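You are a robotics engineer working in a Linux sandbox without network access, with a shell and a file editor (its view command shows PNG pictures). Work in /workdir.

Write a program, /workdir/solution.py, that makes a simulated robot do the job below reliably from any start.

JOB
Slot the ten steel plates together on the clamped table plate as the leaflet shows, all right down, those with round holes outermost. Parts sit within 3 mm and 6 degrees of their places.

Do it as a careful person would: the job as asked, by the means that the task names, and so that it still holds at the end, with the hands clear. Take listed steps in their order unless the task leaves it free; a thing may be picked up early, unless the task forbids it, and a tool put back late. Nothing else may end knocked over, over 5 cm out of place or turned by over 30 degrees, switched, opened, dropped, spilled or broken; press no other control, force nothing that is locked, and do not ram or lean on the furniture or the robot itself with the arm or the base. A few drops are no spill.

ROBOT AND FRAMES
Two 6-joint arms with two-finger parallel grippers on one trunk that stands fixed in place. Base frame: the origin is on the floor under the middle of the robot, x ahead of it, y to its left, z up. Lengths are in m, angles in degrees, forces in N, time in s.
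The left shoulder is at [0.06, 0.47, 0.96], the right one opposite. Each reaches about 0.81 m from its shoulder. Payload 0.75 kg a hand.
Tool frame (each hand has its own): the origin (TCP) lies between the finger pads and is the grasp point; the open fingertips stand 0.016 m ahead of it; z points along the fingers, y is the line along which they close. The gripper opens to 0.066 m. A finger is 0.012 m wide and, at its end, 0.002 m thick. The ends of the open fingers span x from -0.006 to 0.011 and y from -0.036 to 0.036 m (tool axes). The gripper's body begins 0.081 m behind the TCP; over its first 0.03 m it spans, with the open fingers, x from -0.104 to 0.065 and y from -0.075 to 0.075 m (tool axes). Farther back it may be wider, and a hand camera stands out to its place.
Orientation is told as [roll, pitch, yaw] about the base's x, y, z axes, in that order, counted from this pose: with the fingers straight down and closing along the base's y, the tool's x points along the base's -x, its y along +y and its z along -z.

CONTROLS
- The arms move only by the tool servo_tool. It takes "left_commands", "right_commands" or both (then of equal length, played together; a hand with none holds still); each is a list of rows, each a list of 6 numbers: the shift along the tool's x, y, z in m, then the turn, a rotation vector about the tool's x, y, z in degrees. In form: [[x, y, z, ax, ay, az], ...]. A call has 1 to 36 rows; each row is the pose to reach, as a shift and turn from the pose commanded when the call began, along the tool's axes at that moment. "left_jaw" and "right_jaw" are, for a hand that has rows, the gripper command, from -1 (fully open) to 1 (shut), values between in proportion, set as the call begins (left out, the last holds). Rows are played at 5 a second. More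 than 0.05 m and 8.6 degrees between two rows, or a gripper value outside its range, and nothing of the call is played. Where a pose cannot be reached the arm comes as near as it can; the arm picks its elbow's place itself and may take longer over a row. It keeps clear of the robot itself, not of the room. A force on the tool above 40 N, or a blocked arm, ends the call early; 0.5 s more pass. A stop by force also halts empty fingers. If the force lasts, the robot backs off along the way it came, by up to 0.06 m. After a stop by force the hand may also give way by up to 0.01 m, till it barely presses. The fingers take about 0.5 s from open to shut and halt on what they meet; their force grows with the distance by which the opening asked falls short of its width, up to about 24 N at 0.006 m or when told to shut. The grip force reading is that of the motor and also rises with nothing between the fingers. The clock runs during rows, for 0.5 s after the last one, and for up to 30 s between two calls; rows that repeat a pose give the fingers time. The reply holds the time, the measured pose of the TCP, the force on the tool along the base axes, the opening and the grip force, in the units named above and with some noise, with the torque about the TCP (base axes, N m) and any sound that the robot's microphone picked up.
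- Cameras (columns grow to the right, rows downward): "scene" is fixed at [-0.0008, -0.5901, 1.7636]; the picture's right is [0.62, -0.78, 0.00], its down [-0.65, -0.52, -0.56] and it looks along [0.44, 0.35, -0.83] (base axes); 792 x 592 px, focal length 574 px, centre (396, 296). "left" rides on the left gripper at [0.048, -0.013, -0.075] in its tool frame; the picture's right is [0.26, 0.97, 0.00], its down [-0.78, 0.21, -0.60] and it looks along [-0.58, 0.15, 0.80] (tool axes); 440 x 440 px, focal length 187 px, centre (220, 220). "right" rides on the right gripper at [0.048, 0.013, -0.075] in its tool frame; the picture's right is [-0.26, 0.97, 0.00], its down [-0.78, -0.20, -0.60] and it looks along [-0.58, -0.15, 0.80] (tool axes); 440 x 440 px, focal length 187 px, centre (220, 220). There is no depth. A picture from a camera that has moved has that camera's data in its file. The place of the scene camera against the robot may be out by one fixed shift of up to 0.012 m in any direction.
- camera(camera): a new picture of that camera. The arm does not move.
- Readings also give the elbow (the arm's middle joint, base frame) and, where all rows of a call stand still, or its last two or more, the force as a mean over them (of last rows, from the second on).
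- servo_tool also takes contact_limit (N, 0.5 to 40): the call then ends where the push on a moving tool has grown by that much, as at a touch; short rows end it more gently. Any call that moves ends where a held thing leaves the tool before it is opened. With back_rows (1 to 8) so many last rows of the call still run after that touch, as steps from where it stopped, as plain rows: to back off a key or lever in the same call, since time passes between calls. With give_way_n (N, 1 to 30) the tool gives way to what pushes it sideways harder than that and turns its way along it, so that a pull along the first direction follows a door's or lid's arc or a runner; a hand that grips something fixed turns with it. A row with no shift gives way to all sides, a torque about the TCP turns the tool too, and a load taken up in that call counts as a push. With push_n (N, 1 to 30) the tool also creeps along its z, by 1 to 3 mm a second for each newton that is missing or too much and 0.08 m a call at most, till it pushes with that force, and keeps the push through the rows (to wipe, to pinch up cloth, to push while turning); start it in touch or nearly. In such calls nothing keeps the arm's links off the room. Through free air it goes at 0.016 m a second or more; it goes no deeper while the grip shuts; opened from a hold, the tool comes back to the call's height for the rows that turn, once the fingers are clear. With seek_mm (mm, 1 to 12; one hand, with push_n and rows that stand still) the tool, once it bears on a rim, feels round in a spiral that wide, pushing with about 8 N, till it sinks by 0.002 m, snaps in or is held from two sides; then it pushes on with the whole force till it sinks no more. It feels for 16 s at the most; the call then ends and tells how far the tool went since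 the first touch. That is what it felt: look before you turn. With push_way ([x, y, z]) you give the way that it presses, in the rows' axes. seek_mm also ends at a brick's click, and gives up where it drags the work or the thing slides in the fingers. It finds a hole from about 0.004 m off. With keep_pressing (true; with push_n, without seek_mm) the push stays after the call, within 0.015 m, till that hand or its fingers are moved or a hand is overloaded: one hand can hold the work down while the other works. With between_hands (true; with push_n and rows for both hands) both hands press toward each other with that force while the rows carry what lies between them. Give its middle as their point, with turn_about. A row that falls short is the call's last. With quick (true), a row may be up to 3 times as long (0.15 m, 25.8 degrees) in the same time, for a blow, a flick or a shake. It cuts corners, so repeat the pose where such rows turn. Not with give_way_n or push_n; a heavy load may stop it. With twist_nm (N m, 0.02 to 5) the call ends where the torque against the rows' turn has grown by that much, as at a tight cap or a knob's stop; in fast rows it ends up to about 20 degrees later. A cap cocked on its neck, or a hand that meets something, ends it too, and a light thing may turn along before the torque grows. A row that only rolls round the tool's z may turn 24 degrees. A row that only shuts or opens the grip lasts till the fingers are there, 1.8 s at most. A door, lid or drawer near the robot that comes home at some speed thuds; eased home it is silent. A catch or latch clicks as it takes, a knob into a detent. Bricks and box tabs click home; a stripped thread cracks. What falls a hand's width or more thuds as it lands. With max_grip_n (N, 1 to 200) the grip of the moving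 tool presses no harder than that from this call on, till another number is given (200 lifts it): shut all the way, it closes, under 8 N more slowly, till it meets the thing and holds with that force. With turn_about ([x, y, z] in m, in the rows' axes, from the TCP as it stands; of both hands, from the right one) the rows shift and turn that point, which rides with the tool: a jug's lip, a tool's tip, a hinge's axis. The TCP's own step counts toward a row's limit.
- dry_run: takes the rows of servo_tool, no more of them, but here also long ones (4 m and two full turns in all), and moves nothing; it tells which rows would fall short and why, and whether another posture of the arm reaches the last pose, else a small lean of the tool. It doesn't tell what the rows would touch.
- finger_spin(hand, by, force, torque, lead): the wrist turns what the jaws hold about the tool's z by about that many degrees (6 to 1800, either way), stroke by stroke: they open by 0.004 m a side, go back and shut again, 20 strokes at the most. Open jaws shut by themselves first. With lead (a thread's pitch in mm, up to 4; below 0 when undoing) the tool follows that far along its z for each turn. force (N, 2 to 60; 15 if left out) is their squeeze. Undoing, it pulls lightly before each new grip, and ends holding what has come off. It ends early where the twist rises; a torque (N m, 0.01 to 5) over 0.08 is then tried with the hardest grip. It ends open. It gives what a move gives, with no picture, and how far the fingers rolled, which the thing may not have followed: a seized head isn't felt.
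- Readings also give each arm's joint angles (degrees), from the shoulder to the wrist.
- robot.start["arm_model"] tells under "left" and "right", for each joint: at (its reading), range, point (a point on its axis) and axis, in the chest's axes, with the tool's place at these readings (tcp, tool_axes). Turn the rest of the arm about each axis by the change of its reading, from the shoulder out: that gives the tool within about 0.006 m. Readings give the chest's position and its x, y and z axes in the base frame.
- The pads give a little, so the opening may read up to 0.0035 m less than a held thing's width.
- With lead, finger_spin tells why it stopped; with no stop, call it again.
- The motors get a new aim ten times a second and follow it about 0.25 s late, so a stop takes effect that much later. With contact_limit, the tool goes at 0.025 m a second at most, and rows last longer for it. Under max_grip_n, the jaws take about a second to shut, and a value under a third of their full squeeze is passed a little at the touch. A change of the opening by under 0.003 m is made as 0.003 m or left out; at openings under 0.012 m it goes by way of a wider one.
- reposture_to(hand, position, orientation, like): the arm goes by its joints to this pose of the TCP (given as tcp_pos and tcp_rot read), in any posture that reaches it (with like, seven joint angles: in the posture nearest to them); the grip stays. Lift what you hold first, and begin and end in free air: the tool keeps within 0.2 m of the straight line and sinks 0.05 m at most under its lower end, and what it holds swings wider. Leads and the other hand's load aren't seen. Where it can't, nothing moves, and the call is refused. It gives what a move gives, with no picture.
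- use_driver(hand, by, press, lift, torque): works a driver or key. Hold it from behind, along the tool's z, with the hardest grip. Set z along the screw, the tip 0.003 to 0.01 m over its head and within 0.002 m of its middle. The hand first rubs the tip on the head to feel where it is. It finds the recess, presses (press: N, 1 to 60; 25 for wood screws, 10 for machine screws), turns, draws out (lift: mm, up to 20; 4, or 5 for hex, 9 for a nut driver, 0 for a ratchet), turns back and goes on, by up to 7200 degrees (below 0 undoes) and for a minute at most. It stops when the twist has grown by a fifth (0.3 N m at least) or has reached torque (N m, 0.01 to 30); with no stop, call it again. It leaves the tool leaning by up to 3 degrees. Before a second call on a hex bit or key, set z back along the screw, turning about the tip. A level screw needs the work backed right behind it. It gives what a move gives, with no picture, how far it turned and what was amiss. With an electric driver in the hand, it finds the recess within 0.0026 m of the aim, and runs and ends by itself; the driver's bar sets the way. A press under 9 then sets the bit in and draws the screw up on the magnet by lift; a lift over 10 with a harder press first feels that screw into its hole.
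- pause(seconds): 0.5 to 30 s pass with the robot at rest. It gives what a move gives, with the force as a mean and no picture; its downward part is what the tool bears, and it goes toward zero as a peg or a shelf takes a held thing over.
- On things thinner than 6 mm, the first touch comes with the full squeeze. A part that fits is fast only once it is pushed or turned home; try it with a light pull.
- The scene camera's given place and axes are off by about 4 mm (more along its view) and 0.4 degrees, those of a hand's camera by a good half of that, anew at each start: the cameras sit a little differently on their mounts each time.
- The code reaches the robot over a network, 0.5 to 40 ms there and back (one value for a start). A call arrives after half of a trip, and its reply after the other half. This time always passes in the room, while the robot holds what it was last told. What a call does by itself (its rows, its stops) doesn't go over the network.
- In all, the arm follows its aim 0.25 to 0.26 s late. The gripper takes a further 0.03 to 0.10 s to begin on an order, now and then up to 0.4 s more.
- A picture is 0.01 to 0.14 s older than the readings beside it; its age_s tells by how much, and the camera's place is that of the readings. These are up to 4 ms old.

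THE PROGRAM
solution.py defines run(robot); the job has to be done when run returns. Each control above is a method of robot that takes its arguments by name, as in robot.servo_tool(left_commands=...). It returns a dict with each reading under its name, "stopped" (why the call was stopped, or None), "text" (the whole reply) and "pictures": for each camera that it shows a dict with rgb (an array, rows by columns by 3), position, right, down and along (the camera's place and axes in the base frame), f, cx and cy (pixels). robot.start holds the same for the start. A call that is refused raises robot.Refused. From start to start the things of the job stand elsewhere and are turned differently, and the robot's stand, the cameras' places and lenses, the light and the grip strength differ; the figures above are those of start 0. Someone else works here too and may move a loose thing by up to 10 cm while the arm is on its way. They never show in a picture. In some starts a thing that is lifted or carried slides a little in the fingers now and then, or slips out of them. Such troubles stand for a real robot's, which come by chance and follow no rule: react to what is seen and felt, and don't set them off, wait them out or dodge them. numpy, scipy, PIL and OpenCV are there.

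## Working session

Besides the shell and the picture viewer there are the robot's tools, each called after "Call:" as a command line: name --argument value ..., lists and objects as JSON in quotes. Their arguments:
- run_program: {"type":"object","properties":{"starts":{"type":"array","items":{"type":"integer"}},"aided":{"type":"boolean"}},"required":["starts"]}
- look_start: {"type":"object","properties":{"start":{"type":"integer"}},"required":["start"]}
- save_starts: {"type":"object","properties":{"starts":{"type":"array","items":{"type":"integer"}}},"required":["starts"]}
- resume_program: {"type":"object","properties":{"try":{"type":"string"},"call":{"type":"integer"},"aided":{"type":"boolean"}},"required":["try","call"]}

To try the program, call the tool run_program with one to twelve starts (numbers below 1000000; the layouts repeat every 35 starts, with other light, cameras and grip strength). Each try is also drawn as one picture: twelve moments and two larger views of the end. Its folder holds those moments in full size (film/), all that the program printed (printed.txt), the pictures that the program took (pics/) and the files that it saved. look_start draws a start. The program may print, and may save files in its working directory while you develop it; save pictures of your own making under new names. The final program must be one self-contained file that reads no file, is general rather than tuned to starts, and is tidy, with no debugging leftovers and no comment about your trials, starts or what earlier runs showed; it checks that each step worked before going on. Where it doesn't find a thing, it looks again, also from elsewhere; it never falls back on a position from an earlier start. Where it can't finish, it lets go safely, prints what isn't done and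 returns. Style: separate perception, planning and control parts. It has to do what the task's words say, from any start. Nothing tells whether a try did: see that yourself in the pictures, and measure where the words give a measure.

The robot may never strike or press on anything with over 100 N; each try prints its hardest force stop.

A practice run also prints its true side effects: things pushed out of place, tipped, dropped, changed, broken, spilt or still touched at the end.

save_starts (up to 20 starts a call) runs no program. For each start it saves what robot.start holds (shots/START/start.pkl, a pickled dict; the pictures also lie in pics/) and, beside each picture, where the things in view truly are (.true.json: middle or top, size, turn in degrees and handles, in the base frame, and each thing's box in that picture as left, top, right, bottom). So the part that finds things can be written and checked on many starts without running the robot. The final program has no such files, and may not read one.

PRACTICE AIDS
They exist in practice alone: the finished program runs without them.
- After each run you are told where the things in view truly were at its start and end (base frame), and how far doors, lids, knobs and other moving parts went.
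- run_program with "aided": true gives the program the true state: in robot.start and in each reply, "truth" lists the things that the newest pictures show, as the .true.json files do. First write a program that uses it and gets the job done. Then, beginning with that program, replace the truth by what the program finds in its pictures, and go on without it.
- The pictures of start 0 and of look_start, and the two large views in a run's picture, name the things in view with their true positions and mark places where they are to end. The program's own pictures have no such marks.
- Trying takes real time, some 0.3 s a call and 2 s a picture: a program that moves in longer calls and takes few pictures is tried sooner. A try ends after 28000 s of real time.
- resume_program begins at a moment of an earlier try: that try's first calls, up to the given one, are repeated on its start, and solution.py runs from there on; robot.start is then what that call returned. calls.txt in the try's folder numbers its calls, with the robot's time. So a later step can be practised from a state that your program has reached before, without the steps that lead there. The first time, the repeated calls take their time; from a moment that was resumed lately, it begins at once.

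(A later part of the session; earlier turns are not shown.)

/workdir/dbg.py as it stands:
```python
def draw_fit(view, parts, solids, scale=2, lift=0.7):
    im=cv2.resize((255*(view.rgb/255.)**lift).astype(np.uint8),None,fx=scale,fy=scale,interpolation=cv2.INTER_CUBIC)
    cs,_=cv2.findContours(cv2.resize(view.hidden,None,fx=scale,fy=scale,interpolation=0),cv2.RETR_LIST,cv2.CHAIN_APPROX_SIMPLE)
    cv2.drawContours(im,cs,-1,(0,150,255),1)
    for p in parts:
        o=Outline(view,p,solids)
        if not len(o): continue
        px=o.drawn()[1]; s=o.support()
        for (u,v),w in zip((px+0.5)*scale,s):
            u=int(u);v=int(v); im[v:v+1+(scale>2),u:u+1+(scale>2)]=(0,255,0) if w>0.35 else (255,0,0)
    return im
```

```bash
cd /workdir && cat src/e_plan.py src/a_head.py
```

```text
# ======================================================================================
# Planning: grips, tilts and places. A hand leans along the plate, toward its shoulder
# ======================================================================================
UP = np.array([0.0, 0.0, 1.0])
GRIP_DEPTH, FORK = 0.004, 0.013


def skin(corners, step):
    """Points all over the surface of a convex solid."""
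    points = []
    for a, b, c in corners[ConvexHull(corners).simplices]:
        count = int(max(np.linalg.norm(b - a), np.linalg.norm(c - a)) / step) + 1
        points += [a + ((b - a) * i + (c - a) * j) / count for i in range(count + 1) for j in range(count + 1 - i)]
    points = np.array(points)
    return points[np.unique(np.round(points / step), axis=0, return_index=True)[1]]


FINGER_SKIN = skin(FINGER, 0.003)
BODY_SKIN = np.vstack([skin(piece, 0.008) for piece in GRIPPER_BODY])


def gripper_skin(tool, width):
    return apply(tool, np.vstack([(FINGER_SKIN + (0, width / 2, 0)) * (1, side, 1) for side in (-1, 1)] + [BODY_SKIN]))


def clearance(points, plates):
    """How far the points stay from the plates."""
    gaps = [np.abs(apply(inverse(plate.world), points) - (0, 0, HEIGHT / 2)) - (plate.length / 2, THICK / 2, HEIGHT / 2)
            for plate in plates]
    return min([np.linalg.norm(np.maximum(gap, 0), axis=1).min() for gap in gaps] + [1.0])


def leaning(lean):
    """The tool leaning in a plate's plane, its camera on the upper side."""
    return turn('y', lean) @ turn('z', 180 * (lean < 0)) @ FINGERS_DOWN


def grip_pose(offset, lean, tilt=0, depth=GRIP_DEPTH):
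    """The tool on a plate's top edge."""
    return turn('x', tilt) @ shift(offset, 0, HEIGHT - depth) @ leaning(lean)


def way_to(arm, place):
    """Toward which end of a plate the arm's shoulder lies: 1 or -1."""
    return np.sign(apply(inverse(place), arm.kinematics.shoulder)[0])


def side_to(arm, place):
    """On which face's side of a plate, stood upright, the arm's shoulder lies: 1 or -1."""
    return np.sign(apply(inverse(righted(place)), arm.kinematics.shoulder)[1])


def least_tilt(arm, tool_at, start=0, bend=BENT):
    """The least tilt at which the arm reaches tool_at(tilt)."""
    for tilt in np.arange(start, 45, 0.5):
        if arm.reaches(tool_at(tilt), bend):
            return tilt
    raise Trouble('a place is out of the %s arm\'s reach' % arm.hand)


def braced_tilt(arm, tool_at):
    """The tilt at which the arm reaches tool_at(tilt) with its shoulder as it stands."""
    shoulder, low, high = arm.angles[1], -35.0, 40.0
    for _ in range(16):
        tilt = (low + high) / 2
        low, high = (tilt, high) if arm.bends(tool_at(tilt))[0] > shoulder else (low, tilt)
    return high


def wrist_pose(arm, tool_at, wanted):
    """The pose tool_at(*values) nearest to the wanted values that leaves the shoulder and the elbow as they stand."""
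    values = np.array(wanted, float)
    for _ in range(5):
        here = arm.bends(tool_at(*values))
        slopes = np.array([arm.bends(tool_at(*(values + step))) - here for step in np.eye(len(values))]).T
        values += np.linalg.lstsq(slopes, arm.angles[[SHOULDER, ELBOW]] - here, rcond=None)[0]
    return tool_at(*values)


def tilting(arm, place, pivot=0.0):
    """A function that gives a plate's place tilted toward the arm's shoulder, about a line at the pivot's height."""
    side = side_to(arm, place)
    return lambda tilt: place @ shift(z=pivot) @ turn('x', -side * tilt) @ shift(z=-pivot)


def in_reach(arm, place, grip, start=0, bend=BENT, pivot=0.0):
    """The place of a plate held by this grip, tilted as far as the reach calls for."""
    tilted = tilting(arm, place, pivot)
    return tilted(least_tilt(arm, lambda tilt: tilted(tilt) @ grip, start, bend))


def choose_grip(arm, place, offset, leans):
    """The first lean, and the least tilt away from the shoulder, that lift a plate without wringing the wrist."""
    def room(choice):
        grip = grip_pose(offset, *choice)
        tools = [in_reach(arm, shift(z=height) @ righted(place), grip) @ grip for height in (0, 0.09)]
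        return min(0, *(arm.wrist_room(tool, 73) for tool in tools))

    return max([(np.sign(offset) * lean, side_to(arm, place) * tilt) for tilt in (0, 3, 5) for lean in leans], key=room)


def edge_grip(arm, upright, offset, leans, gap, others):
    """A grip, if any, astride the long edges of a fallen plate with this gap under it. The frame is its upright one."""
    tilts = [tilt for tilt in range(0, 17, 4) if HEIGHT * tilt * DEG <= max(gap, 0)]
    for tilt, lean in sorted(product(tilts, leans), key=sum):
        grip = grip_pose(offset, way_to(arm, upright) * lean, depth=min(0.014 + gap, 0.019))
        tool = tilting(arm, upright, HEIGHT / 2)(tilt) @ grip
        if arm.at_ease(tool, STRETCHED) and all(clearance(gripper_skin(tool, span), others) for span in (HEIGHT, 0.06)):
            return grip
    return None


# Routes for dragging a fallen plate: ahead of the table plate and to the arm's side of it, its near end's heading.
# A long one ends on the near clamp or, from behind those that stand, beside the table plate.
HAULS = {LONG: [[(-0.068, 0.020, 110), (-0.081, 0.074, 120)], [(0.060, 0.170, 90), (0.042, 0.265, 95)]],
         SHORT: [[(-0.050, 0.085, 160)]]}


def near_end(arm, table, plate):
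    """Where along a fallen plate to take it by the end that is nearer to the arm, clear of the clamps."""
    def room(end):
        return min(abs(abs(apply(inverse(table) @ plate.world, (end, 0, HEIGHT / 2))[1]) - CLAMPS[-1][1]), 0.024)

    return max(way_to(arm, plate.world) * (plate.length / 2 - np.array([0.02, 0.009])), key=room)


def haul_route(arm, table, plate, others):
    """The places through which a plate can be dragged until its middle is in reach, unless the others bar the way."""
    way, middle = way_to(arm, plate.world), apply(inverse(table) @ plate.world, MIDDLE)
    along = (inverse(table) @ plate.world)[:2, 0] * way
    lying = turn('z', -np.arctan2(along[1], along[0]) / DEG) @ shift(*-middle[:2]) @ inverse(table) @ plate.world
    for route in HAULS[plate.length]:
        places = [table @ shift(ahead, arm.side * aside) @ turn('z', arm.side * heading) @ lying
                  for ahead, aside, heading in route]
        passed = [heeled(between(a, b, share), way * plate.length / 2, 8)
                  for a, b in zip([plate.world] + places, places) for share in (0.4, 0.7, 1)]
        if all(clearance(apply(place, plate.shape.points) + UP * THICK, others) for place in passed):
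            return places
    return None


def heeled(place, end, degrees):
    """A lying plate's place with one end (its x) raised while the other stays down."""
    heel, axis = apply(place, (-end, 0, HEIGHT / 2)), np.cross(np.sign(end) * place[:3, 0], UP)
    return change(np.r_[heel, axis * degrees * DEG]) @ pose(-heel) @ place


def drawn_in(arm, place, degrees):
    """A lying plate's place in the hand, swung about the wrist: broadside to the shoulder, then so far toward it."""
    wrist = apply(arm.tool, arm.kinematics.wrist)
    along, across, _ = apply(inverse(righted(place)), arm.kinematics.shoulder)
    spun = turn('z', -np.arctan(along / across) / DEG) @ pose(-wrist) @ place
    return change(np.r_[wrist, spun[:3, 0] * np.sign(across) * degrees * DEG]) @ spun


def seats_in_order(table):
    """The places with the length of their plate and whether it is holed, in the leaflet's order."""
    long = [table @ shift(x) @ turn('z', 90) for x in LONG_SEATS]
    short = [table @ shift(0, y) for y in SHORT_SEATS]
    return ([(long[k], LONG, k in (0, 3)) for k in (2, 1, 3, 0)]
            + [(short[k], SHORT, k in (0, 5)) for k in (1, 4, 3, 2, 0, 5)])


def station_on(table):
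    """Where a short plate can hang across the long ones, between their slots, in reach of both hands."""
    return table @ shift(z=HEIGHT / 2)


def offer_place(table, seat):
    """Where one hand holds a plate up for the other: over the table plate's near side, parallel to its seat."""
    return pose(apply(table, (-0.07, 0, 0.14)), seat[:3, :3])


def aloft(arm, place):
    """A plate that lies as in this place, but high in front of the arm, where it can be turned any way."""
    return pose(arm.kinematics.shoulder + (0.41, -0.25 * arm.side, 0.03), place[:3, :3]) @ shift(z=-HEIGHT / 2)


def perched(seat, tilt, across, height):
    """A long plate tilted toward the seat's y, with the low edge of its tabs at this place over the slots."""
    return seat @ shift(0, across, height) @ turn('x', -tilt) @ shift(0, -THICK / 2, TAB_DEPTH)


TAB_EDGES = np.array([(x, THICK / 2, -TAB_DEPTH) for x in (-TAB_AT, TAB_AT)])


def tab_edges(place, seat):
    """Where the low edges of a long plate's two tabs lie in the seat's frame."""
    return apply(inverse(seat) @ place, TAB_EDGES)


def standing(place, seat):
    """Where a long plate that rests tilted on the table plate comes to stand when it is pushed upright."""
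    edges = tab_edges(place, seat)
    run = edges[1] - edges[0]
    return perched(seat @ shift(*edges.mean(0)[:2]) @ turn('z', np.arctan2(run[1], run[0]) / DEG), 0, 0, 0)


def fork_tip(place, offset, lean, across, depth):
    """The place for the tip of the finger on a plate's y side, that far from the plate's middle and below its top."""
    return place @ shift(offset - 0.016 * np.sin(lean * DEG), across, HEIGHT - depth)


def fork_pose(arm, tip, lean, pads):
    """The tool with a finger at this tip. Its lean and tilt and the tip's place along the plate (mm) give way."""
    def tool_at(lean, tilt, along=0):
        finger = tip @ turn('x', -tilt) @ shift(along / 1000, -FORK / 2) @ leaning(lean)
        return finger @ shift(z=-0.016) @ inverse(pads)

    return wrist_pose(arm, tool_at, (lean, braced_tilt(arm, lambda tilt: tool_at(lean, tilt)), 0))


def watching(target, heading, pitch, distance):
    """A tool pose from which the hand's camera sees a point past the open fingers."""
    return pose(target) @ turn('z', heading) @ turn('y', -pitch) @ FINGERS_DOWN @ shift(-0.015, 0, -distance)


def watch_pose(arm, seat, tool, plate):
    """A near pose for this arm to see a plate's face from, all the way from the other hand's tool pose to its seat."""
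    target = apply(seat, (-0.02 * np.sign(inverse(plate.local)[0, 3]), 0, HEIGHT / 2))
    normal = seat[:3, 1] * np.sign(seat[:3, 1] @ (target - arm.kinematics.shoulder))
    face = np.arctan2(normal[1], normal[0]) / DEG
    aside = np.sign(np.cross(normal, target - arm.kinematics.shoulder)[2])
    busy = np.vstack([gripper_skin(tool, 0.03)[::3], apply(tool @ plate.local, plate.shape.points[::20])])
    busy = cKDTree(np.vstack([busy, busy - UP * 0.04, busy - UP * 0.08]))

    def clear(watcher):
        return busy.query(gripper_skin(watcher, OPEN)[::3], distance_upper_bound=0.1)[0].min() > 0.04

    for distance in np.arange(0.13, 0.35, 0.02):
        for swerve, pitch in ((25, 40), (35, 35), (10, 45), (35, 45), (45, 45)):
            watcher = watching(target, face + aside * swerve, pitch, distance)
            if arm.at_ease(watcher) and clear(watcher):
                return watcher
    raise Trouble('no place for the %s hand to watch from' % arm.hand)


def rest_pose(arm):
    """In front of the arm's shoulder, out of the other hand's way."""
    return pose(arm.kinematics.shoulder + (0.34, -0.17 * arm.side, 0.04)) @ turn('z', -30 * arm.side) @ FINGERS_DOWN


def aside_pose(arm):
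    """Out of the scene camera's way."""
    return pose(arm.kinematics.shoulder + (0.23, 0.24 * arm.side, 0.11)) @ turn('z', 45 * arm.side) @ FINGERS_DOWN


# Where to look for plates: ahead of the table plate and to the arm's side of it, heading inward, pitch
FIRST_LOOKS = [(0, 0.09, 0, 20), (0, 0.24, 0, 38), (0, 0.33, 55, 35), (0, 0.27, -40, 32)]
FURTHER_LOOKS = [[(0, 0.28, 25, 25), (0, 0.36, 75, 40), (-0.03, 0.3, -55, 30)],
                 [(-0.12, 0.1, 0, 15), (-0.1, 0.3, 0, 15), (0, 0.46, 0, 25), (0.06, 0.3, 10, 35)]]


def survey_poses(arm, table, looks):
    tools = [watching(table[:3, 3] + (ahead, arm.side * aside, 0.03), -arm.side * heading, pitch, 0.19)
             for ahead, aside, heading, pitch in looks]
    return [tool for tool in tools if arm.at_ease(tool)]


def overlook_pose(arm, table):
    """A pose from which the hand's camera sees the grid from the arm's own side."""
    return watching(table[:3, 3] + (0, arm.side * 0.06, 0.03), -arm.side * 50, 28, 0.17)
"""Slot ten steel plates together on the clamped table plate."""
import re
from contextlib import suppress
from itertools import product

import cv2
import numpy as np
from scipy.spatial import ConvexHull, cKDTree
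from scipy.spatial.transform import Rotation

# ======================================================================================
# Geometry: poses are 4 x 4 matrices, small changes are (shift in m, turn in rad)
# ======================================================================================
DEG = np.pi / 180


def pose(position=(0, 0, 0), axes=None):
    out = np.eye(4)
    out[:3, 3] = position
    if axes is not None:
        out[:3, :3] = axes
    return out


def shift(x=0.0, y=0.0, z=0.0):
    return pose((x, y, z))


def turn(axis, degrees):
    return pose(axes=Rotation.from_euler(axis, degrees, degrees=True).as_matrix())


def inverse(a):
    return pose(-a[:3, :3].T @ a[:3, 3], a[:3, :3].T)


def apply(a, points):
    return np.asarray(points, float) @ a[:3, :3].T + a[:3, 3]


def change(d):
    return pose(d[:3], Rotation.from_rotvec(d[3:]).as_matrix())


def difference(a, b):
    """The change that leads from pose a to pose b, along the axes of a."""
    d = inverse(a) @ b
    return np.r_[d[:3, 3], Rotation.from_matrix(d[:3, :3]).as_rotvec()]


def spread(mm, degrees):
    """A covariance from standard deviations of shift and turn."""
    return np.diag(np.r_[np.ones(3) * mm * 1e-3, np.ones(3) * degrees * DEG] ** 2)


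def about(point, covariance):
    """A covariance of changes about a point, told about the origin."""
    lever = np.eye(6)
    lever[:3, 3:] = np.cross(point, np.eye(3)).T
    return lever @ covariance @ lever.T


def between(a, b, share):
    return a @ change(difference(a, b) * share)


def box(x, y, z):
    return np.array([(a, b, c) for a in x for b in y for c in z], float)


# ======================================================================================
# The parts. A plate's frame: x along it, y through it, z up from the edge that it rests on
# ======================================================================================
THICK, HEIGHT, PITCH = 0.004, 0.050, 0.050
TAB_DEPTH, TAB_WIDTH, TAB_AT = 0.006, 0.030, 0.050
SLOT_WIDTH, CHAMFER, HOLE_RADIUS = 0.0048, 0.002, 0.008
LONG, SHORT = 0.270, 0.170
TABLE_SIZE = (0.176, 0.276, 0.006)
LONG_SEATS = (np.arange(4) - 1.5) * PITCH
SHORT_SEATS = (np.arange(6) - 2.5) * PITCH
MIDDLE = (0, 0, HEIGHT / 2)
CLAMPS = [(0.097 * a, 0.100 * b) for a in (-1, 1) for b in (-1, 1)]


def tilt_of(place):
    """By how many degrees a plate in this place is tilted toward its y."""
    return np.arctan2(-place[2, 1], place[2, 2]) / DEG


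def righted(place, pivot=0.0):
    """A plate's place with its tilt taken out, about a line at the pivot's height."""
    return place @ shift(z=pivot) @ turn('x', tilt_of(place)) @ shift(z=-pivot)


def circle(x, y, radius):
    angles = np.linspace(0, -2 * np.pi, 24, endpoint=False)
    return np.c_[x + radius * np.cos(angles), y + radius * np.sin(angles)]


def rectangle(x, y, width, height):
    return np.array([(-1, -1), (1, -1), (1, 1), (-1, 1)]) * (width / 2, height / 2) + (x, y)


class Shape:
    """A flat part: loops (the material on their left) drawn out to a thickness."""
    CELL = 0.00025

    def __init__(self, loops, faces, frame):
        self.faces, self.frame = faces, frame
        self.low, self.high = loops[0].min(0), loops[0].max(0)
        self.solid = np.zeros(np.ceil((self.high - self.low) / self.CELL).astype(int)[::-1] + 1, np.uint8)
        cv2.fillPoly(self.solid, [np.round((c - self.low) / self.CELL).astype(np.int32) for c in loops], 1)
        self.solid = cv2.erode(self.solid, np.ones((3, 3), np.uint8), borderValue=0).astype(bool)
        self.weight = self.solid.sum() * self.CELL ** 2 * (faces[1] - faces[0]) * 78000
        edges = []
        for number, loop in enumerate(loops):
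            runs = np.roll(loop, -1, 0) - loop
            lengths = np.linalg.norm(runs, axis=1)
            runs = runs / lengths[:, None]
            walls = np.c_[runs[:, 1], -runs[:, 0], np.zeros(len(runs))]
            for face, side in zip(faces, (-1, 1)):
                for start, run, length, wall in zip(loop, runs, lengths, walls):
                    count = int(np.ceil(length / 0.001))
                    for along in (np.arange(count) + 0.5) * length / count:
                        edges.append(np.r_[start + run * along, face, run, 0, 0, 0, side, wall, length / count, number])
            for k, corner in enumerate(loop):
                if runs[k - 1, 0] * runs[k, 1] - runs[k - 1, 1] * runs[k, 0] > 0.5:
                    for depth in np.linspace(*faces, 5)[1:-1]:
                        edges.append(np.r_[corner, depth, 0, 0, 1, walls[k - 1], walls[k], 0.0013, number])
        edges = np.array(edges)
        axes = frame[:3, :3].T
        self.points = apply(frame, edges[:, :3])
        self.tangents, self.normals, self.walls = (edges[:, k:k + 3] @ axes for k in (3, 6, 9))
        self.lengths, self.loop = edges[:, 12], edges[:, 13].astype(int)

    def hides(self, eye, points):
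        """Which points (own frame) lie behind the part as seen from the eye."""
        back = inverse(self.frame)
        eye, points = apply(back, eye), apply(back, points)
        rays = eye - points
        rays[np.abs(rays) < 1e-9] = 1e-9
        low = (np.r_[self.low, self.faces[0] + 0.0002] - points) / rays
        high = (np.r_[self.high, self.faces[1] - 0.0002] - points) / rays
        enter = np.maximum(np.minimum(low, high).max(1), 0)
        leave = np.minimum(np.maximum(low, high).min(1), 1)
        hidden = leave > enter
        steps = enter[hidden, None] + (leave - enter)[hidden, None] * np.linspace(0.02, 0.98, 7)
        cells = (points[hidden, None, :2] + rays[hidden, None, :2] * steps[..., None] - self.low) / self.CELL
        cells = np.clip(np.round(cells).astype(int), 0, np.array(self.solid.shape[::-1]) - 1)
        hidden[hidden] = self.solid[cells[..., 1], cells[..., 0]].any(1)
        return hidden


def plate_shape(length, holed):
    def slot(x, edge, way):
        half, inward = SLOT_WIDTH / 2, edge + way * CHAMFER
        side = [(half + CHAMFER, edge), (half, inward), (half, HEIGHT / 2)]
        return [(x - way * a, b) for a, b in side] + [(x + way * a, b) for a, b in side[::-1]]

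    def tab(x):
        half = TAB_WIDTH / 2
        side = [(half, 0), (half, CHAMFER - TAB_DEPTH), (half - CHAMFER, -TAB_DEPTH)]
        return [(x - a, b) for a, b in side] + [(x + a, b) for a, b in side[::-1]]

    if length == LONG:
        seats = SHORT_SEATS
        bottom = tab(-TAB_AT) + tab(TAB_AT)
        top = [p for x in seats[::-1] for p in slot(x, HEIGHT, -1)]
    else:
        seats = LONG_SEATS
        bottom, top = [p for x in seats for p in slot(x, 0, 1)], []
    end = length / 2
    outline = np.array([(-end, 0)] + bottom + [(end, 0), (end, HEIGHT)] + top + [(-end, HEIGHT)])
    holes = [circle(x + PITCH / 2, HEIGHT / 2, HOLE_RADIUS) for x in seats[:-1]] if holed else []
    return Shape([outline] + holes, (-THICK / 2, THICK / 2), turn('x', 90))


def table_shape():
    holes = [circle(x + PITCH / 2, y + PITCH / 2, HOLE_RADIUS) for x in LONG_SEATS[:-1] for y in SHORT_SEATS[:-1]]
    slots = [rectangle(x, y, SLOT_WIDTH, TAB_WIDTH + 0.0005)[::-1] for x in LONG_SEATS for y in (-TAB_AT, TAB_AT)]
    return Shape([rectangle(0, 0, *TABLE_SIZE[:2])] + holes + slots, (-TABLE_SIZE[2], 0), np.eye(4))


PLATE_SHAPES = {(length, holed): plate_shape(length, holed) for length in (LONG, SHORT) for holed in (False, True)}
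TABLE_SHAPE = table_shape()

# The gripper in its tool frame, as convex pieces. A finger: z, its span in x, its span outward.
FINGER = np.vstack([box(x, d, (z,)) for z, x, d in (
    (0.017, (-0.005, 0.006), (0.000, 0.003)), (-0.022, (-0.018, 0.019), (0.003, 0.018)),
    (-0.046, (-0.028, 0.029), (0.005, 0.026)), (-0.058, (-0.028, 0.024), (0.006, 0.026)),
    (-0.080, (-0.020, 0.018), (0.007, 0.026)))])
PAD = (0, 0, 0.005)
GRIPPER_BODY = [box((-0.022, 0.022), (-0.075, 0.075), (-0.102, -0.078)),
                box((-0.038, 0.030), (-0.030, 0.030), (-0.200, -0.080)),
                box((-0.110, -0.030), (-0.023, 0.023), (-0.140, -0.095)),
                box((0.020, 0.066), (-0.024, 0.024), (-0.096, -0.072))]


def fingers(width):
    return [(FINGER + (0, width / 2, 0)) * (1, side, 1) for side in (-1, 1)]
```

```bash
cd /workdir && cp -r src src_v37 && cat t33.py && cat t36.py t37.py t38.py | head -120 && cat lg.sh && ls runs | tail -12
```

```text
import pickle,numpy as np,glob,sys
def load(d):
    calls=[]
    for f in sorted(glob.glob(d+'/replay*.pkl')):
        s,c=pickle.load(open(f,'rb')); calls+=c
    return s,calls
if __name__=='__main__':
    s,calls=load(sys.argv[1])
    for k in range(int(sys.argv[2]),min(int(sys.argv[3]),len(calls))):
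        n,kw,r=calls[k]
        if n!='camera': print(k,n,[x for x in kw if x!='like'][:2],r.get('left_tcp_pos'),r.get('left_joint angles'),r.get('right_tcp_pos'),r.get('right_joint angles'))
from t33 import *
import re
for d in ('runs/041_start1','runs/041_start2'):
    s,calls=load(d); L=open(d+'/log.txt').read().split('\n')
    for i,l in enumerate(L):
        if 'did not get hold' in l:
            c=int(re.search(r'c(\d+)',L[i-1])[1]); print(d,c,[(calls[k][2]['left_width'],calls[k][2]['right_width']) for k in (c,c+1)],[x[:12] for x in L[i-5:i] if x.startswith('#')])
exec(open('t31.py').read().split("def test")[0])
for mid,way in (((0.632,0.073,0.759),-90),((0.682,0.076,0.76),90),((0.629,0.002,0.756),90),((0.615,0.002,0.756),90)):
    j=scene([0.605,0.555],[0.554]); p=Plate(pose(mid)@turn('z',90)@turn('x',way)@shift(z=-HEIGHT/2),LONG); j.sight.plates.append(p); a=j.hands[0].arm; oth=j.sight.besides(p)
    print(mid,'route',haul_route(a,T,p,oth) is not None,'end',near_end(a,T,p))
    for lean in (12,19,26,33,40):
      for tilt in (0,4):
        g=grip_pose(way_to(a,p.upright)*0.126,way_to(a,p.upright)*lean,depth=0.016); t=tilting(a,p.upright,HEIGHT/2)(tilt)@g
        print('  ',lean,tilt,np.degrees(a.bends(t)).round(),a.at_ease(t,STRETCHED),[clearance(gripper_skin(t,s),oth).round(4) for s in (HEIGHT,0.06)])
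exec(open('t35.py').read().split("test('a',")[0])
for way in (90,-90):
    j=scene([0.605],[0.554,0.606]); test('g',j,(0.496,-0.014,0.76),-71,way); p=j.sight.plates[-1]; oth=j.sight.besides(p)
    for h in j.hands:
        a=h.arm; print(a.hand,'route',haul_route(a,T,p,oth) is not None)
        for lean in (12,19,26):
            g=grip_pose(near_end(a,T,p),way_to(a,p.upright)*lean,depth=0.016); t=p.upright@g
            print('  ',lean,q(a,t),a.at_ease(t,STRETCHED),[clearance(gripper_skin(t,s),oth).round(4) for s in (HEIGHT,0.06)])
#!/bin/bash
# lg.sh run_start from to : condensed log after the first injection
awk '/INJECT/{f=1} f' runs/$1/log.txt | grep -v "^    0.17 .*74[0-9]\.[0-9 ]\]\|^    0.17 .*750\.\|^    0.27 .* 3[01][0-9]\.\|surprise\|nudge\|> retreat\|^left_\|^right_\|> take_stock\|> find_pl\|> straighten\|FAULT" | sed -e 's/ off \[[^]]*\]//' -e 's/ tabs \[\[.*\]\]//' | cut -c1-150 | sed -n "$2,$3p"
041_start12
041_start14
041_start17
041_start2
041_start4
041_start8
042_start1
042_start10
042_start17
042_start19
042_start2
042_start5
```

```bash
cd /workdir && cat src/b_track.py
```

```text
# ======================================================================================
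# Perception: the parts' edges are fitted to the pictures
# ======================================================================================
class Frame:
    """A pose in a parent frame (or the room), with what is known of it before a fit."""

    def __init__(self, local, parent=None, shape=None):
        self.local, self.parent, self.shape = local, parent, shape
        self.expected, self.covariance = local, None

    def expect(self, local, covariance):
        self.local, self.expected, self.covariance = local, local, covariance

    def chain(self):
        return [self] + (self.parent.chain() if self.parent else [])

    @property
    def world(self):
        return self.parent.world @ self.local if self.parent else self.local


def camera_pose(picture):
    axes = np.array([picture['right'], picture['down'], picture['along']]).T
    return pose(picture['position'], Rotation.from_matrix(axes).as_matrix())


class View:
    """A picture, the frame of its camera and the pixels that the robot hides."""
    BINS = 12

    def __init__(self, picture, frame):
        self.frame, self.rgb = frame, np.ascontiguousarray(picture['rgb'])
        self.focal, self.centre = picture['f'], np.array([picture['cx'], picture['cy']]) - 0.5
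        self.size = np.array(self.rgb.shape[1::-1])
        self.image = cv2.GaussianBlur(np.sqrt(self.rgb.astype(np.float32) / 255 + 0.02), (0, 0), 0.7)
        self.slope = [cv2.Sobel(self.image, cv2.CV_32F, 1 - k, k, ksize=3, scale=0.125) for k in (0, 1)]
        strength = np.sqrt((self.slope[0] ** 2 + self.slope[1] ** 2).sum(2))
        self.noise = max(float(np.percentile(strength, 35)), 0.003)
        self.hidden = np.zeros(self.rgb.shape[:2], np.uint8)
        self.maps = {}

    def pixels(self, local):
        return local[..., :2] / np.maximum(local[..., 2:], 1e-3) * self.focal + self.centre

    def project(self, points):
        return self.pixels(apply(inverse(self.frame.world), points))

    def hide(self, corners, margin):
        """Leave out the pixels of a convex solid, given by its corners in the room."""
        near = 0.004
        local = apply(inverse(self.frame.world), corners)
        front, back = local[local[:, 2] > near], local[local[:, 2] <= near]
        if len(front):
            cuts = [a + (b - a) * (a[2] - near) / (a[2] - b[2]) for a in front for b in back]
            hull = cv2.convexHull(np.round(self.pixels(np.array(list(front) + cuts))).astype(np.int32))
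            cv2.fillConvexPoly(self.hidden, hull, 1)
            cv2.polylines(self.hidden, [hull], True, 1, 2 * margin + 1)

    def clear(self, pixels):
        inside = ((pixels > 3) & (pixels < self.size - 4)).all(-1)
        cells = np.clip(np.round(pixels).astype(int), 0, self.size - 1)
        return inside & (self.hidden[cells[..., 1], cells[..., 0]] == 0)

    @staticmethod
    def sample(image, pixels):
        flat = pixels.reshape(len(pixels), -1, 2).astype(np.float32)
        values = cv2.remap(image, flat[..., 0], flat[..., 1], cv2.INTER_LINEAR, borderMode=cv2.BORDER_REPLICATE)
        return values.reshape(pixels.shape[:-1] + image.shape[2:])

    def saturate(self, strength):
        return strength ** 2 / (strength ** 2 + (3 * self.noise) ** 2)

    def edge_maps(self, blur):
        """For each direction, how much an edge across it stands out near each pixel."""
        if not self.maps:
            maps = []
            for angle in np.arange(self.BINS) * np.pi / self.BINS:
                c, s = np.float32(np.cos(angle)), np.float32(np.sin(angle))
                across = np.linalg.norm(self.slope[0] * c + self.slope[1] * s, axis=2)
                along = np.linalg.norm(self.slope[1] * c - self.slope[0] * s, axis=2)
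                maps.append(self.saturate(np.maximum(across - 1.5 * along, 0)) * (self.hidden == 0))
            self.maps[0] = maps
        if blur not in self.maps:
            grow = np.ones((2 * (blur // 2) + 1,) * 2, np.uint8)
            grown = [cv2.dilate(cv2.GaussianBlur(m, (0, 0), 0.8), grow) for m in self.maps[0]]
            maps = np.array([cv2.GaussianBlur(m, (0, 0), 0.5 * blur) - 0.7 * cv2.GaussianBlur(m, (0, 0), 3 + 2 * blur)
                             for m in grown])
            maps[:, [0, -1]] = maps[:, :, [0, -1]] = 0
            self.maps[blur] = maps
        return self.maps[blur]

    def find_edges(self, pixels, normals, reach):
        """Distance along each normal to the likeliest edge within reach, and its weight."""
        steps = np.arange(-reach - 1, reach + 1.01, 0.5)
        tangents = normals[:, ::-1] * (-1, 1)
        spots = (pixels[:, None, None] + normals[:, None, None] * steps[:, None, None]
                 + tangents[:, None, None] * np.array([-1.2, 0, 1.2])[:, None])
        gx, gy = (self.sample(g, spots).mean(2) for g in self.slope)
        nx, ny = normals[:, 0, None, None], normals[:, 1, None, None]
        across, along = np.linalg.norm(gx * nx + gy * ny, axis=2), np.linalg.norm(gy * nx - gx * ny, axis=2)
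        before, middle, after = across[:, :-2], across[:, 1:-1], across[:, 2:]
        strength = np.maximum(middle - along[:, 1:-1], 0) * ((middle > before) & (middle >= after))
        best = np.argmax(np.sqrt(strength) * np.exp(-(steps[1:-1] / reach) ** 2), axis=1)
        before, middle, after, strength = (a[np.arange(len(best)), best] for a in (before, middle, after, strength))
        peak = np.clip(0.25 * (after - before) / np.maximum(2 * middle - before - after, 1e-9), -0.25, 0.25)
        return steps[1:-1][best] + peak, self.saturate(strength)


class Outline:
    """Samples on those edges of a part that a view should show. Edges that fall on one line count once."""

    def __init__(self, view, part, solids, spacing=2.5):
        self.view, self.part = view, part
        shape, place, eye = part.shape, part.world, view.frame.world[:3, 3]
        rays = apply(inverse(place), eye) - shape.points
        keep = np.flatnonzero(np.maximum((rays * shape.normals).sum(1), (rays * shape.walls).sum(1)) > 0)
        points = apply(place, shape.points[keep])
        ahead = apply(inverse(view.frame.world), points)[:, 2] > 0.02
        keep = keep[ahead & view.clear(view.project(points))]
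        ends = [view.project(apply(place, shape.points[keep] + k * shape.tangents[keep] * shape.lengths[keep, None]))
                for k in (0, 1)]
        run = np.cumsum(np.linalg.norm(ends[1] - ends[0], axis=1)) // spacing
        keep = keep[np.diff(run, prepend=0) > 0]
        for solid in solids:
            back = inverse(solid.world)
            keep = keep[~solid.shape.hides(apply(back, eye), apply(back @ place, shape.points[keep]))]
        pixels = view.project(apply(place, shape.points[keep]))
        crowd = cKDTree(pixels).query_ball_point(pixels, spacing / 2, return_length=True)
        keep = keep[np.diff(np.cumsum(1 / crowd) // 1, prepend=0) > 0]
        self.index, self.points, self.tangents = keep, shape.points[keep], shape.tangents[keep]

    def __len__(self):
        return len(self.index)

    def drawn(self):
        """The samples in camera axes, their pixels and the edge normals there."""
        place = inverse(self.view.frame.world) @ self.part.world
        local = apply(place, self.points)
        pixels = self.view.pixels(local)
        run = self.view.pixels(local + self.tangents @ place[:3, :3].T * 1e-4) - pixels
        return local, pixels, run[:, ::-1] * (-1, 1) / np.maximum(np.linalg.norm(run, axis=1, keepdims=True), 1e-12)

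    def motion(self, free):
        """How the samples' pixels move with a change of each free frame: samples x 2 x (6 per frame)."""
        local = self.drawn()[0]
        camera = self.view.frame.world
        lens = np.zeros((len(self), 2, 3))
        lens[:, 0, 0] = lens[:, 1, 1] = 1
        lens[:, :, 2] = -local[:, :2] / local[:, 2:]
        lens *= (self.view.focal / local[:, 2])[:, None, None]
        blocks = []
        for frame in free:
            sign = (frame in self.part.chain()) - (frame in self.view.frame.chain())
            relative = inverse(frame.world) @ camera
            by_shift = sign * lens @ relative[:3, :3].T
            blocks += [by_shift, np.cross(apply(relative, local)[:, None], by_shift)]
        return np.concatenate(blocks, axis=2)

    def support(self):
        """For each sample, how well the picture shows an edge right there (0 to 1)."""
        if not len(self):
            return np.zeros(0)
        _, pixels, normals = self.drawn()
        distance, weight = self.view.find_edges(pixels, normals, 1.5)
        return weight * np.exp(-(distance / 0.9) ** 2)


class Fit:
    """Moves the free frames until the parts' edges lie on the edges in the views."""
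    PIXEL_ERROR = 1.5

    def __init__(self, views, parts, free, solids):
        self.views, self.parts, self.free, self.solids = views, parts, free, solids
        self.covariance = None

    def outlines(self, spacing=2.5):
        found = [Outline(view, part, self.solids, spacing) for view in self.views for part in self.parts]
        return [outline for outline in found if len(outline)]

    def state(self):
        return [frame.local for frame in self.free]

    def restore(self, state):
        for frame, local in zip(self.free, state):
            frame.local = local

    def move(self, step):
        for frame, d in zip(self.free, step.reshape(-1, 6)):
            frame.local = frame.local @ change(d)

    def prior(self):
        """The free frames' offsets from what was expected, and the weight of that expectation."""
        weight = np.zeros((6 * len(self.free),) * 2)
        for k, frame in enumerate(self.free):
            weight[6 * k:6 * k + 6, 6 * k:6 * k + 6] = np.linalg.inv(frame.covariance)
        return np.concatenate([difference(frame.expected, frame.local) for frame in self.free]), weight

    def refine(self, reaches=(4, 3, 2, 2, 1.5, 1.5)):
        outlines = []
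        for count, reach in enumerate(reaches):
            if count % 3 == 0:
                outlines = self.outlines()
            offset, prior = self.prior()
            rows, distances, weights = [np.zeros((0, len(offset)))], [[]], [[]]
            for outline in outlines:
                _, pixels, normals = outline.drawn()
                distance, weight = outline.view.find_edges(pixels, normals, reach)
                rows.append(np.einsum('ni,nij->nj', normals, outline.motion(self.free)))
                distances.append(distance)
                weights.append(weight / self.PIXEL_ERROR ** 2)
            rows, distances, weights = np.vstack(rows), np.concatenate(distances), np.concatenate(weights)
            step = np.zeros(len(offset))
            for _ in range(4):
                robust = weights / (1 + ((distances - rows @ step) / (0.45 * reach)) ** 2) ** 2
                normal = rows.T @ (rows * robust[:, None]) + prior
                step = np.linalg.solve(normal, rows.T @ (robust * distances) - prior @ offset)
            self.move(step)
            self.covariance = np.linalg.inv(normal)

    def score(self, sizes):
        """How well the views show the parts; no view counts for more than the given number of samples."""
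        offset, prior = self.prior()
        outlines = self.outlines()
        seen = [np.concatenate([[]] + [o.support() - 0.25 for o in outlines if o.view is view]) for view in self.views]
        shown = sum(s.sum() * min(size / max(len(s), 1), 1) for s, size in zip(seen, sizes))
        return shown - 1.5 * offset @ prior @ offset

    def search(self, tries=3):
        """Look for the poses all over their expected spread, then refine the best few."""
        start, rng = self.state(), np.random.default_rng(0)
        outlines = self.outlines()
        sizes = [sum(len(o) for o in outlines if o.view is view) + 20 for view in self.views]
        outlines = self.outlines(6.0)
        candidates = [np.zeros(6 * len(self.free))]
        if outlines:
            candidates += self.coarse_steps(outlines, rng, tries)
        results = []
        for step in candidates:
            self.restore(start)
            self.move(step)
            self.refine((3, 2, 2, 1.5))
            results.append((self.score(sizes), len(results), self.state()))
        self.restore(max(results)[2])
        self.refine((2, 1.5, 1.5))

    def coarse_steps(self, outlines, rng, count):
        offset, prior = self.prior()
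        root = np.linalg.cholesky(np.linalg.inv(prior))
        drawn = []
        for outline in outlines:
            _, pixels, normals = outline.drawn()
            bins = np.round(np.arctan2(normals[:, 1], normals[:, 0]) * View.BINS / np.pi).astype(int) % View.BINS
            drawn.append((outline.view, pixels.astype(np.float32), bins, outline.motion(self.free)))
        moves = np.vstack([motion.reshape(-1, len(offset)) for *_, motion in drawn])
        seen = moves.T @ moves * 2 / len(moves)

        def scores(steps, blur):
            total = -0.25 * np.einsum('ki,ij,kj->k', steps + offset, prior, steps + offset)
            for view, pixels, bins, motion in drawn:
                moved = (steps @ motion.reshape(-1, len(offset)).T).astype(np.float32).reshape(len(steps), -1, 2)
                cells = np.clip(moved + pixels + 0.5, 0, view.size - 1).astype(np.int32)
                total += view.edge_maps(blur)[bins, cells[..., 1], cells[..., 0]].sum(1)
            return total

        def distinct(steps, values, apart, limit):
            steps, chosen = steps[np.argsort(-values)], []
            while len(steps) and len(chosen) < limit:
                chosen.append(steps[0])
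                gaps = steps - steps[0]
                steps = steps[np.einsum('ki,ij,kj->k', gaps, seen, gaps) > apart ** 2]
            return np.array(chosen)

        steps = rng.standard_normal((2500, len(offset))) @ root.T * 1.2 - offset
        for blur, keep in ((8, 60), (6, 50), (4, 40), (4, 30), (2, 20), (2, 12)):
            best = distinct(steps, scores(steps, blur), 0.5 * blur, keep)
            scatter = np.linalg.cholesky(np.linalg.inv(prior + seen * 6 / blur ** 2))
            steps = np.repeat(best, 900 // keep, axis=0)
            steps = np.vstack([best, steps + rng.standard_normal(steps.shape) @ scatter.T * 0.8])
        return list(distinct(steps, scores(steps, 2), 2.0, count))
```

```bash
cd /workdir && cat off.py | head -70; ls runs/042_start1 | head -20; cat t34.py | head -40; ./lg.sh 042_start1 1 70
```

```text
import pickle,sys
src=''.join(open('src/%s.py'%n).read() for n in 'a_head b_track c_arm d_sight e_plan f_job g_main'.split())
exec(src)
np.set_printoptions(suppress=True,linewidth=200,precision=2)
class Fake:
    def __init__(s,n): s.start=pickle.load(open('shots/%d/start.pkl'%n,'rb'))
exec(open('dbg.py').read())
TRUE=[((x,0.31,0.748),90,LONG,h) for x,h in zip((0.502,0.554,0.606,0.658),(0,1,1,0))]+[((0.58,-0.185-0.046*k,0.748),0,SHORT,int(k in (2,4))) for k in range(6)]
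class Replay:
    def __init__(s,d): s.start,s.calls=pickle.load(open(d+'/replay.pkl','rb')); s.k=0
    def camera(s,camera):
        p=dict(s.calls[s.k][2]['pictures'][camera]); p['rgb']=cv2.imdecode(p['rgb'],1); return dict(pictures={camera:p})
calls.txt
data.pkl
f000_left.jpg
f001_left.jpg
f002_left.jpg
f003_left.jpg
f004_right.jpg
f005_right.jpg
f006_right.jpg
f007_right.jpg
f008_left.jpg
f009_left.jpg
f010_left.jpg
f011_left.jpg
f012_left.jpg
f013_left.jpg
f013_right.jpg
f014_left.jpg
f014_right.jpg
f015_left.jpg
exec(open('t31.py').read().split("def test")[0])
j=scene([0.605],[0.554,0.606])
for h in j.hands:
    a=h.arm
    for mid,yaw in (((0.499,0.005+a.side*0.074,0.762),a.side*120),((0.636,0.31,0.762),90)):
        if a.side<0 and yaw==90: continue
        p=Plate(pose(mid)@turn('z',yaw)@turn('x',90)@shift(z=-HEIGHT/2),LONG)
        g=grip_pose(0,way_to(a,p.upright)*12,depth=0.019); t=shift(z=0.07)@p.upright@g; local=inverse(p.upright@g)@p.world
        type(a).tool=t
        for d in range(0,41,10):
            pl=drawn_in(a,t@local,d); tt=pl@inverse(local); ang=a.kinematics.posture(tt)
            print(a.hand,d,np.degrees(ang).round(),np.degrees(a.lags(ang,[(-(p.shape.weight+.5)*UP,apply(local,MIDDLE))])[1,1]).round(2),apply(pl,MIDDLE),apply(pl,p.shape.points)[:,2].min().round(3),apply(pl,p.corners)[:,:2].ravel())
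INJECT drop [ 0.61 -0.    0.79] 13.587099755704982
PRINT Looking again, since injected drop
> let_go c43
   go r [-1.  -0.1 -1.8 -0.3  0.1  0.2] q [ 41.  32.  87. -10.  20.  16.] F [0.2, 0.3, -5.2] w 0.0659
   go l [-0.4  0.7 -1.3 -0.1  0.3  0.2] q [ 36.  60.  31.  20.  58. 110.] F [18.1, -13.1, -0.5] w 0.013
SURVEY False table [ 6.4 -8.1 -5.8  0.   0.   0.4]
SURVEY True table [ 6.4 -8.1 -5.8  0.   0.   0.4]
    0.27 False  [575.6   5.  756.9] yaw 93.6 holes 0.01 [0.52 0.55 0.42 0.   0.51 0.16 0.  ]
=== plate [ 0.58 -0.    0.75] to [ 0.61 -0.    0.75] call 79
> haul c79
> reach_for c79
   go r [ 0.9  1.8  2.1  0.1 -0.1 -0.1] q [ 30.  63.  34.  13.  79. 117.] F [4.2, 1.9, 3.5] w 0.0659
      plate moved [ 0.3 -0.  -0.2 -0.   0.1  0.4] sup [0.77] ERR [-0.1  0.3  0.6] yaw -0.3 tilt 90.9/90
   go r [-0.   0.4  1.3  0.1 -0.2  0.1] q [ 30.  66.  32.  13.  80. 116.] F [-18.6, -11.2, 2.2] w 0.0659
      plate moved [-0.   0.1 -0.1 -0.1 -0.1 -0. ] sup [0.75] ERR [0.  0.4 0.7] yaw -0.3 tilt 90.8/90
   go r [ 1.7 -0.5  3.4  0.1 -0.4  0.1] q [ 30.  67.  34.  12.  76. 115.] F [5.7, 1.3, 3.5] w 0.0659
> close_on c85
#26 c87 GLANCE [ 0.1 -0.2  0.8 -0.6  0.3 -0.2] sup 0.46
   go r [-0.2  2.4 -0.1  0.  -0.1  0.4] q [ 37.  35.  88.   3.  55. 155.] F [10.3, 8.8, -6.1] w 0.0498
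   go r [-0.6  0.4 -1.5 -0.   0.2  0.1] q [ 35.  35.  94.   6.  45. 152.] F [9.0, 7.7, -6.0] w 0.0498
> let_go c89
> withdraw c90
   go r [-1.8 -1.1 -1.9  0.   0.2 -0.1] q [ 35.  31.  94.   6.  50. 153.] F [-1.4, 0.1, -5.8] w 0.0629
      plate moved [-0.1  0.8  3.   0.3  1.5 -0.7] sup [0.65 0.76] ERR [ 0.  -0.7  0.6] yaw -0.3 tilt 91.1/90
> pick_up c97
> reach_for c97
   go r [ 0.2  0.4  3.7  0.  -0.   0.2] q [ 41.  57.  46.   6.  71. 158.] F [0.2, 0.6, 2.5] w 0.0658
      plate moved [-0.6  0.4 -0.3 -0.2 -0.1  0. ] sup [0.73] ERR [ 0.6 -0.3  1. ] yaw -0.4 tilt 90.9/90
   go r [-0.2  0.4  1.   0.1  0.2  0.2] q [ 41.  59.  45.   6.  70. 159.] F [-13.8, -12.3, 2.4] w 0.0658
      plate moved [ 0.2 -0.5  0.1 -0.2  0.1  0.2] sup [0.69] ERR [ 0.3 -0.5  0.6] yaw -0.4 tilt 90.7/90
   go r [ 0.6  0.3  2.6  0.1 -0.3  0.2] q [ 41.  61.  46.   6.  67. 159.] F [-0.9, -1.5, 6.2] w 0.0658
> close_on c103
#30 c105 GLANCE [ 0.2 -0.3  2.2 -0.6  0.1  0.1] sup 0.59
> carry c105
   go r [-0.4 -0.  -4.3 -0.4  0.6 -0. ] q [ 39.  62.  39.  12.  77. 157.] F [-2.6, 0.0, -9.5] w 0.0498
   go r [-0.6 -0.5 -5.8 -0.4  0.5 -0.1] q [ 37.  63.  30.  16.  86. 158.] F [-0.9, -0.7, -10.1] w 0.0498
   go r [ 1.  -0.1  2.9  0.1 -0.1  0.1] q [ 37.  63.  28.  17.  88. 158.] F [-3.4, -2.0, -7.6] w 0.0498
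   go r [-0.2  0.3  1.2  0.1 -0.1  0.3] q [ 37.  63.  29.  17.  87. 157.] F [9.6, 7.1, -1.1] w 0.0498
   go r [-0.7 -2.2 -0.6 -0.7  0.7  0.2] q [ 36.  63.  30.  12. 104.  91.] F [1.0, -0.1, -4.4] w 0.0498
   go r [-0.3 -0.9  1.4 -0.6  0.6  0.2] q [ 36.  62.  30.  12. 113.  93.] F [8.2, 6.0, -2.4] w 0.0498
   go r [0.2 0.2 0.6 0.2 0.2 0.1] q [ 30.  22.  72.   6.  81. 149.] F [15.0, 9.0, -0.8] w 0.0498
> offer c112
#31 c113 GLANCE [-0.2 -0.4  0.4 -0.2 -0.1  0. ] sup 0.67
> turn_over c113
   go r [ 0.4 -0.1  0.2 -0.  -0.1 -0. ] q [ 30.  22.  72.   6.  81. 149.] F [11.8, 7.8, -2.3] w 0.0498
   go r [-1.   0.2  1.8 -0.  -0.1 -0.2] q [ 64.  54.  53. -90.  77.  16.] F [-7.3, -18.0, -3.5] w 0.0498
   go r [ 0.8  2.3  2.6 -0.1 -0.1  0.2] q [ 64.  62.  52. -92.  77.  23.] F [-8.5, -16.1, -0.1] w 0.0498
      plate moved [ 9.8 12.1 -4.7  3.5  0.6  2.5] sup [0.62] ERR [-1.  -0.7  0.8] yaw -0.3 tilt 3.5/3
   go r [ 0.1 -0.3  3.5  0.2 -0.4  0. ] q [ 62.  63.  51. -95.  80.  25.] F [-7.6, -16.8, 0.5] w 0.0498
      plate moved [-0.3 -0.  -0.2  0.2  0.4 -0.1] sup [0.59] ERR [-0.8 -0.4  0.3] yaw -0.1 tilt 0.3/0
   go r [ 0.4  0.4  0.3 -0.  -0.2 -0. ] q [ 62.  63.  51. -95.  80.  26.] F [-8.8, -16.7, 0.7] w 0.0498
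      plate moved [-0.3 -0.1 -0.2  0.1 -0.  -0.1] sup [0.61] ERR [-0.4 -0.9  0.1] yaw -0.1 tilt 0.1/0
> reach_for c124
   go l [-0.2 -0.2  1.1  0.1 -0.5  0.1] q [ 38.  47.  37.  23.  77. 121.] F [-0.1, -0.6, 2.0] w 0.0204
      plate moved [ 0.8 -0.3  0.  -0.3  0.1 -0.1] sup [0.61] ERR [-0.2  0.   0.1] yaw -0.2 tilt 0.4/0
   go l [ 0.1  0.6 -0.4  0.2  0.2  0.3] q [ 37.  45.  44.  25.  71. 118.] F [16.7, -13.1, 2.3] w 0.0204
      plate moved [ 0.3 -0.1  0.3  0.   0.2  0. ] sup [0.56] ERR [-0.2  0.4  0.4] yaw -0.2 tilt 0.5/0
   go l [-0.1  0.5 -0.6  0.  -0.3 -0.2] q [ 37.  45.  48.  26.  67. 115.] F [14.0, -11.4, 0.9] w 0.0204
> close_on c130
> take_over c131
   go l [ 1.9  0.8 -0.3 -0.3 -0.4  0.2] q [ 37.  45.  49.  26.  67. 115.] F [11.2, -8.4, -4.7] w 0.0039
   go r [ 1.4  0.3  1.1  0.2  0.  -0. ] q [ 62.  64.  50. -94.  80.  25.] F [-8.0, -16.0, 4.2] w 0.0658
   go r [ 1.3 -2.1 -2.4 -0.2  0.1 -0.4] q [ 69.  61.  56. -92.  87.  28.] F [7.2, 15.9, -6.3] w 0.0658
#37 c136 GLANCE [ 0.1 -0.1 -0.   0.1 -0.  -0.2] sup 0.70
> carry c136
   go l [ 1.8  0.7 -1.   0.  -0.2  0.2] q [ 35.  58.  36.  21.  56. 108.] F [-17.8, 12.0, 0.4] w 0.0039
      plate moved [ 0.1 -0.1 -0.1 -0.3 -0.3 -0.2] sup [0.62 0.68] ERR [0.2 0.2 0.5] yaw 0.0 tilt 15.3/15
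> set_down c140
   go l [-0.5  0.5 -3.9  0.2  0.1  0.1] q [ 35.  63.  39.  23.  50. 105.] F [-17.6, 11.8, -0.6] w 0.0039
      plate moved [ 0.3  0.   0.5 -0.  -0.2 -0.2] sup [0.74 0.76] ERR [-0.5 -0.1 -0.2] yaw 0.4 tilt 13.4/13
```

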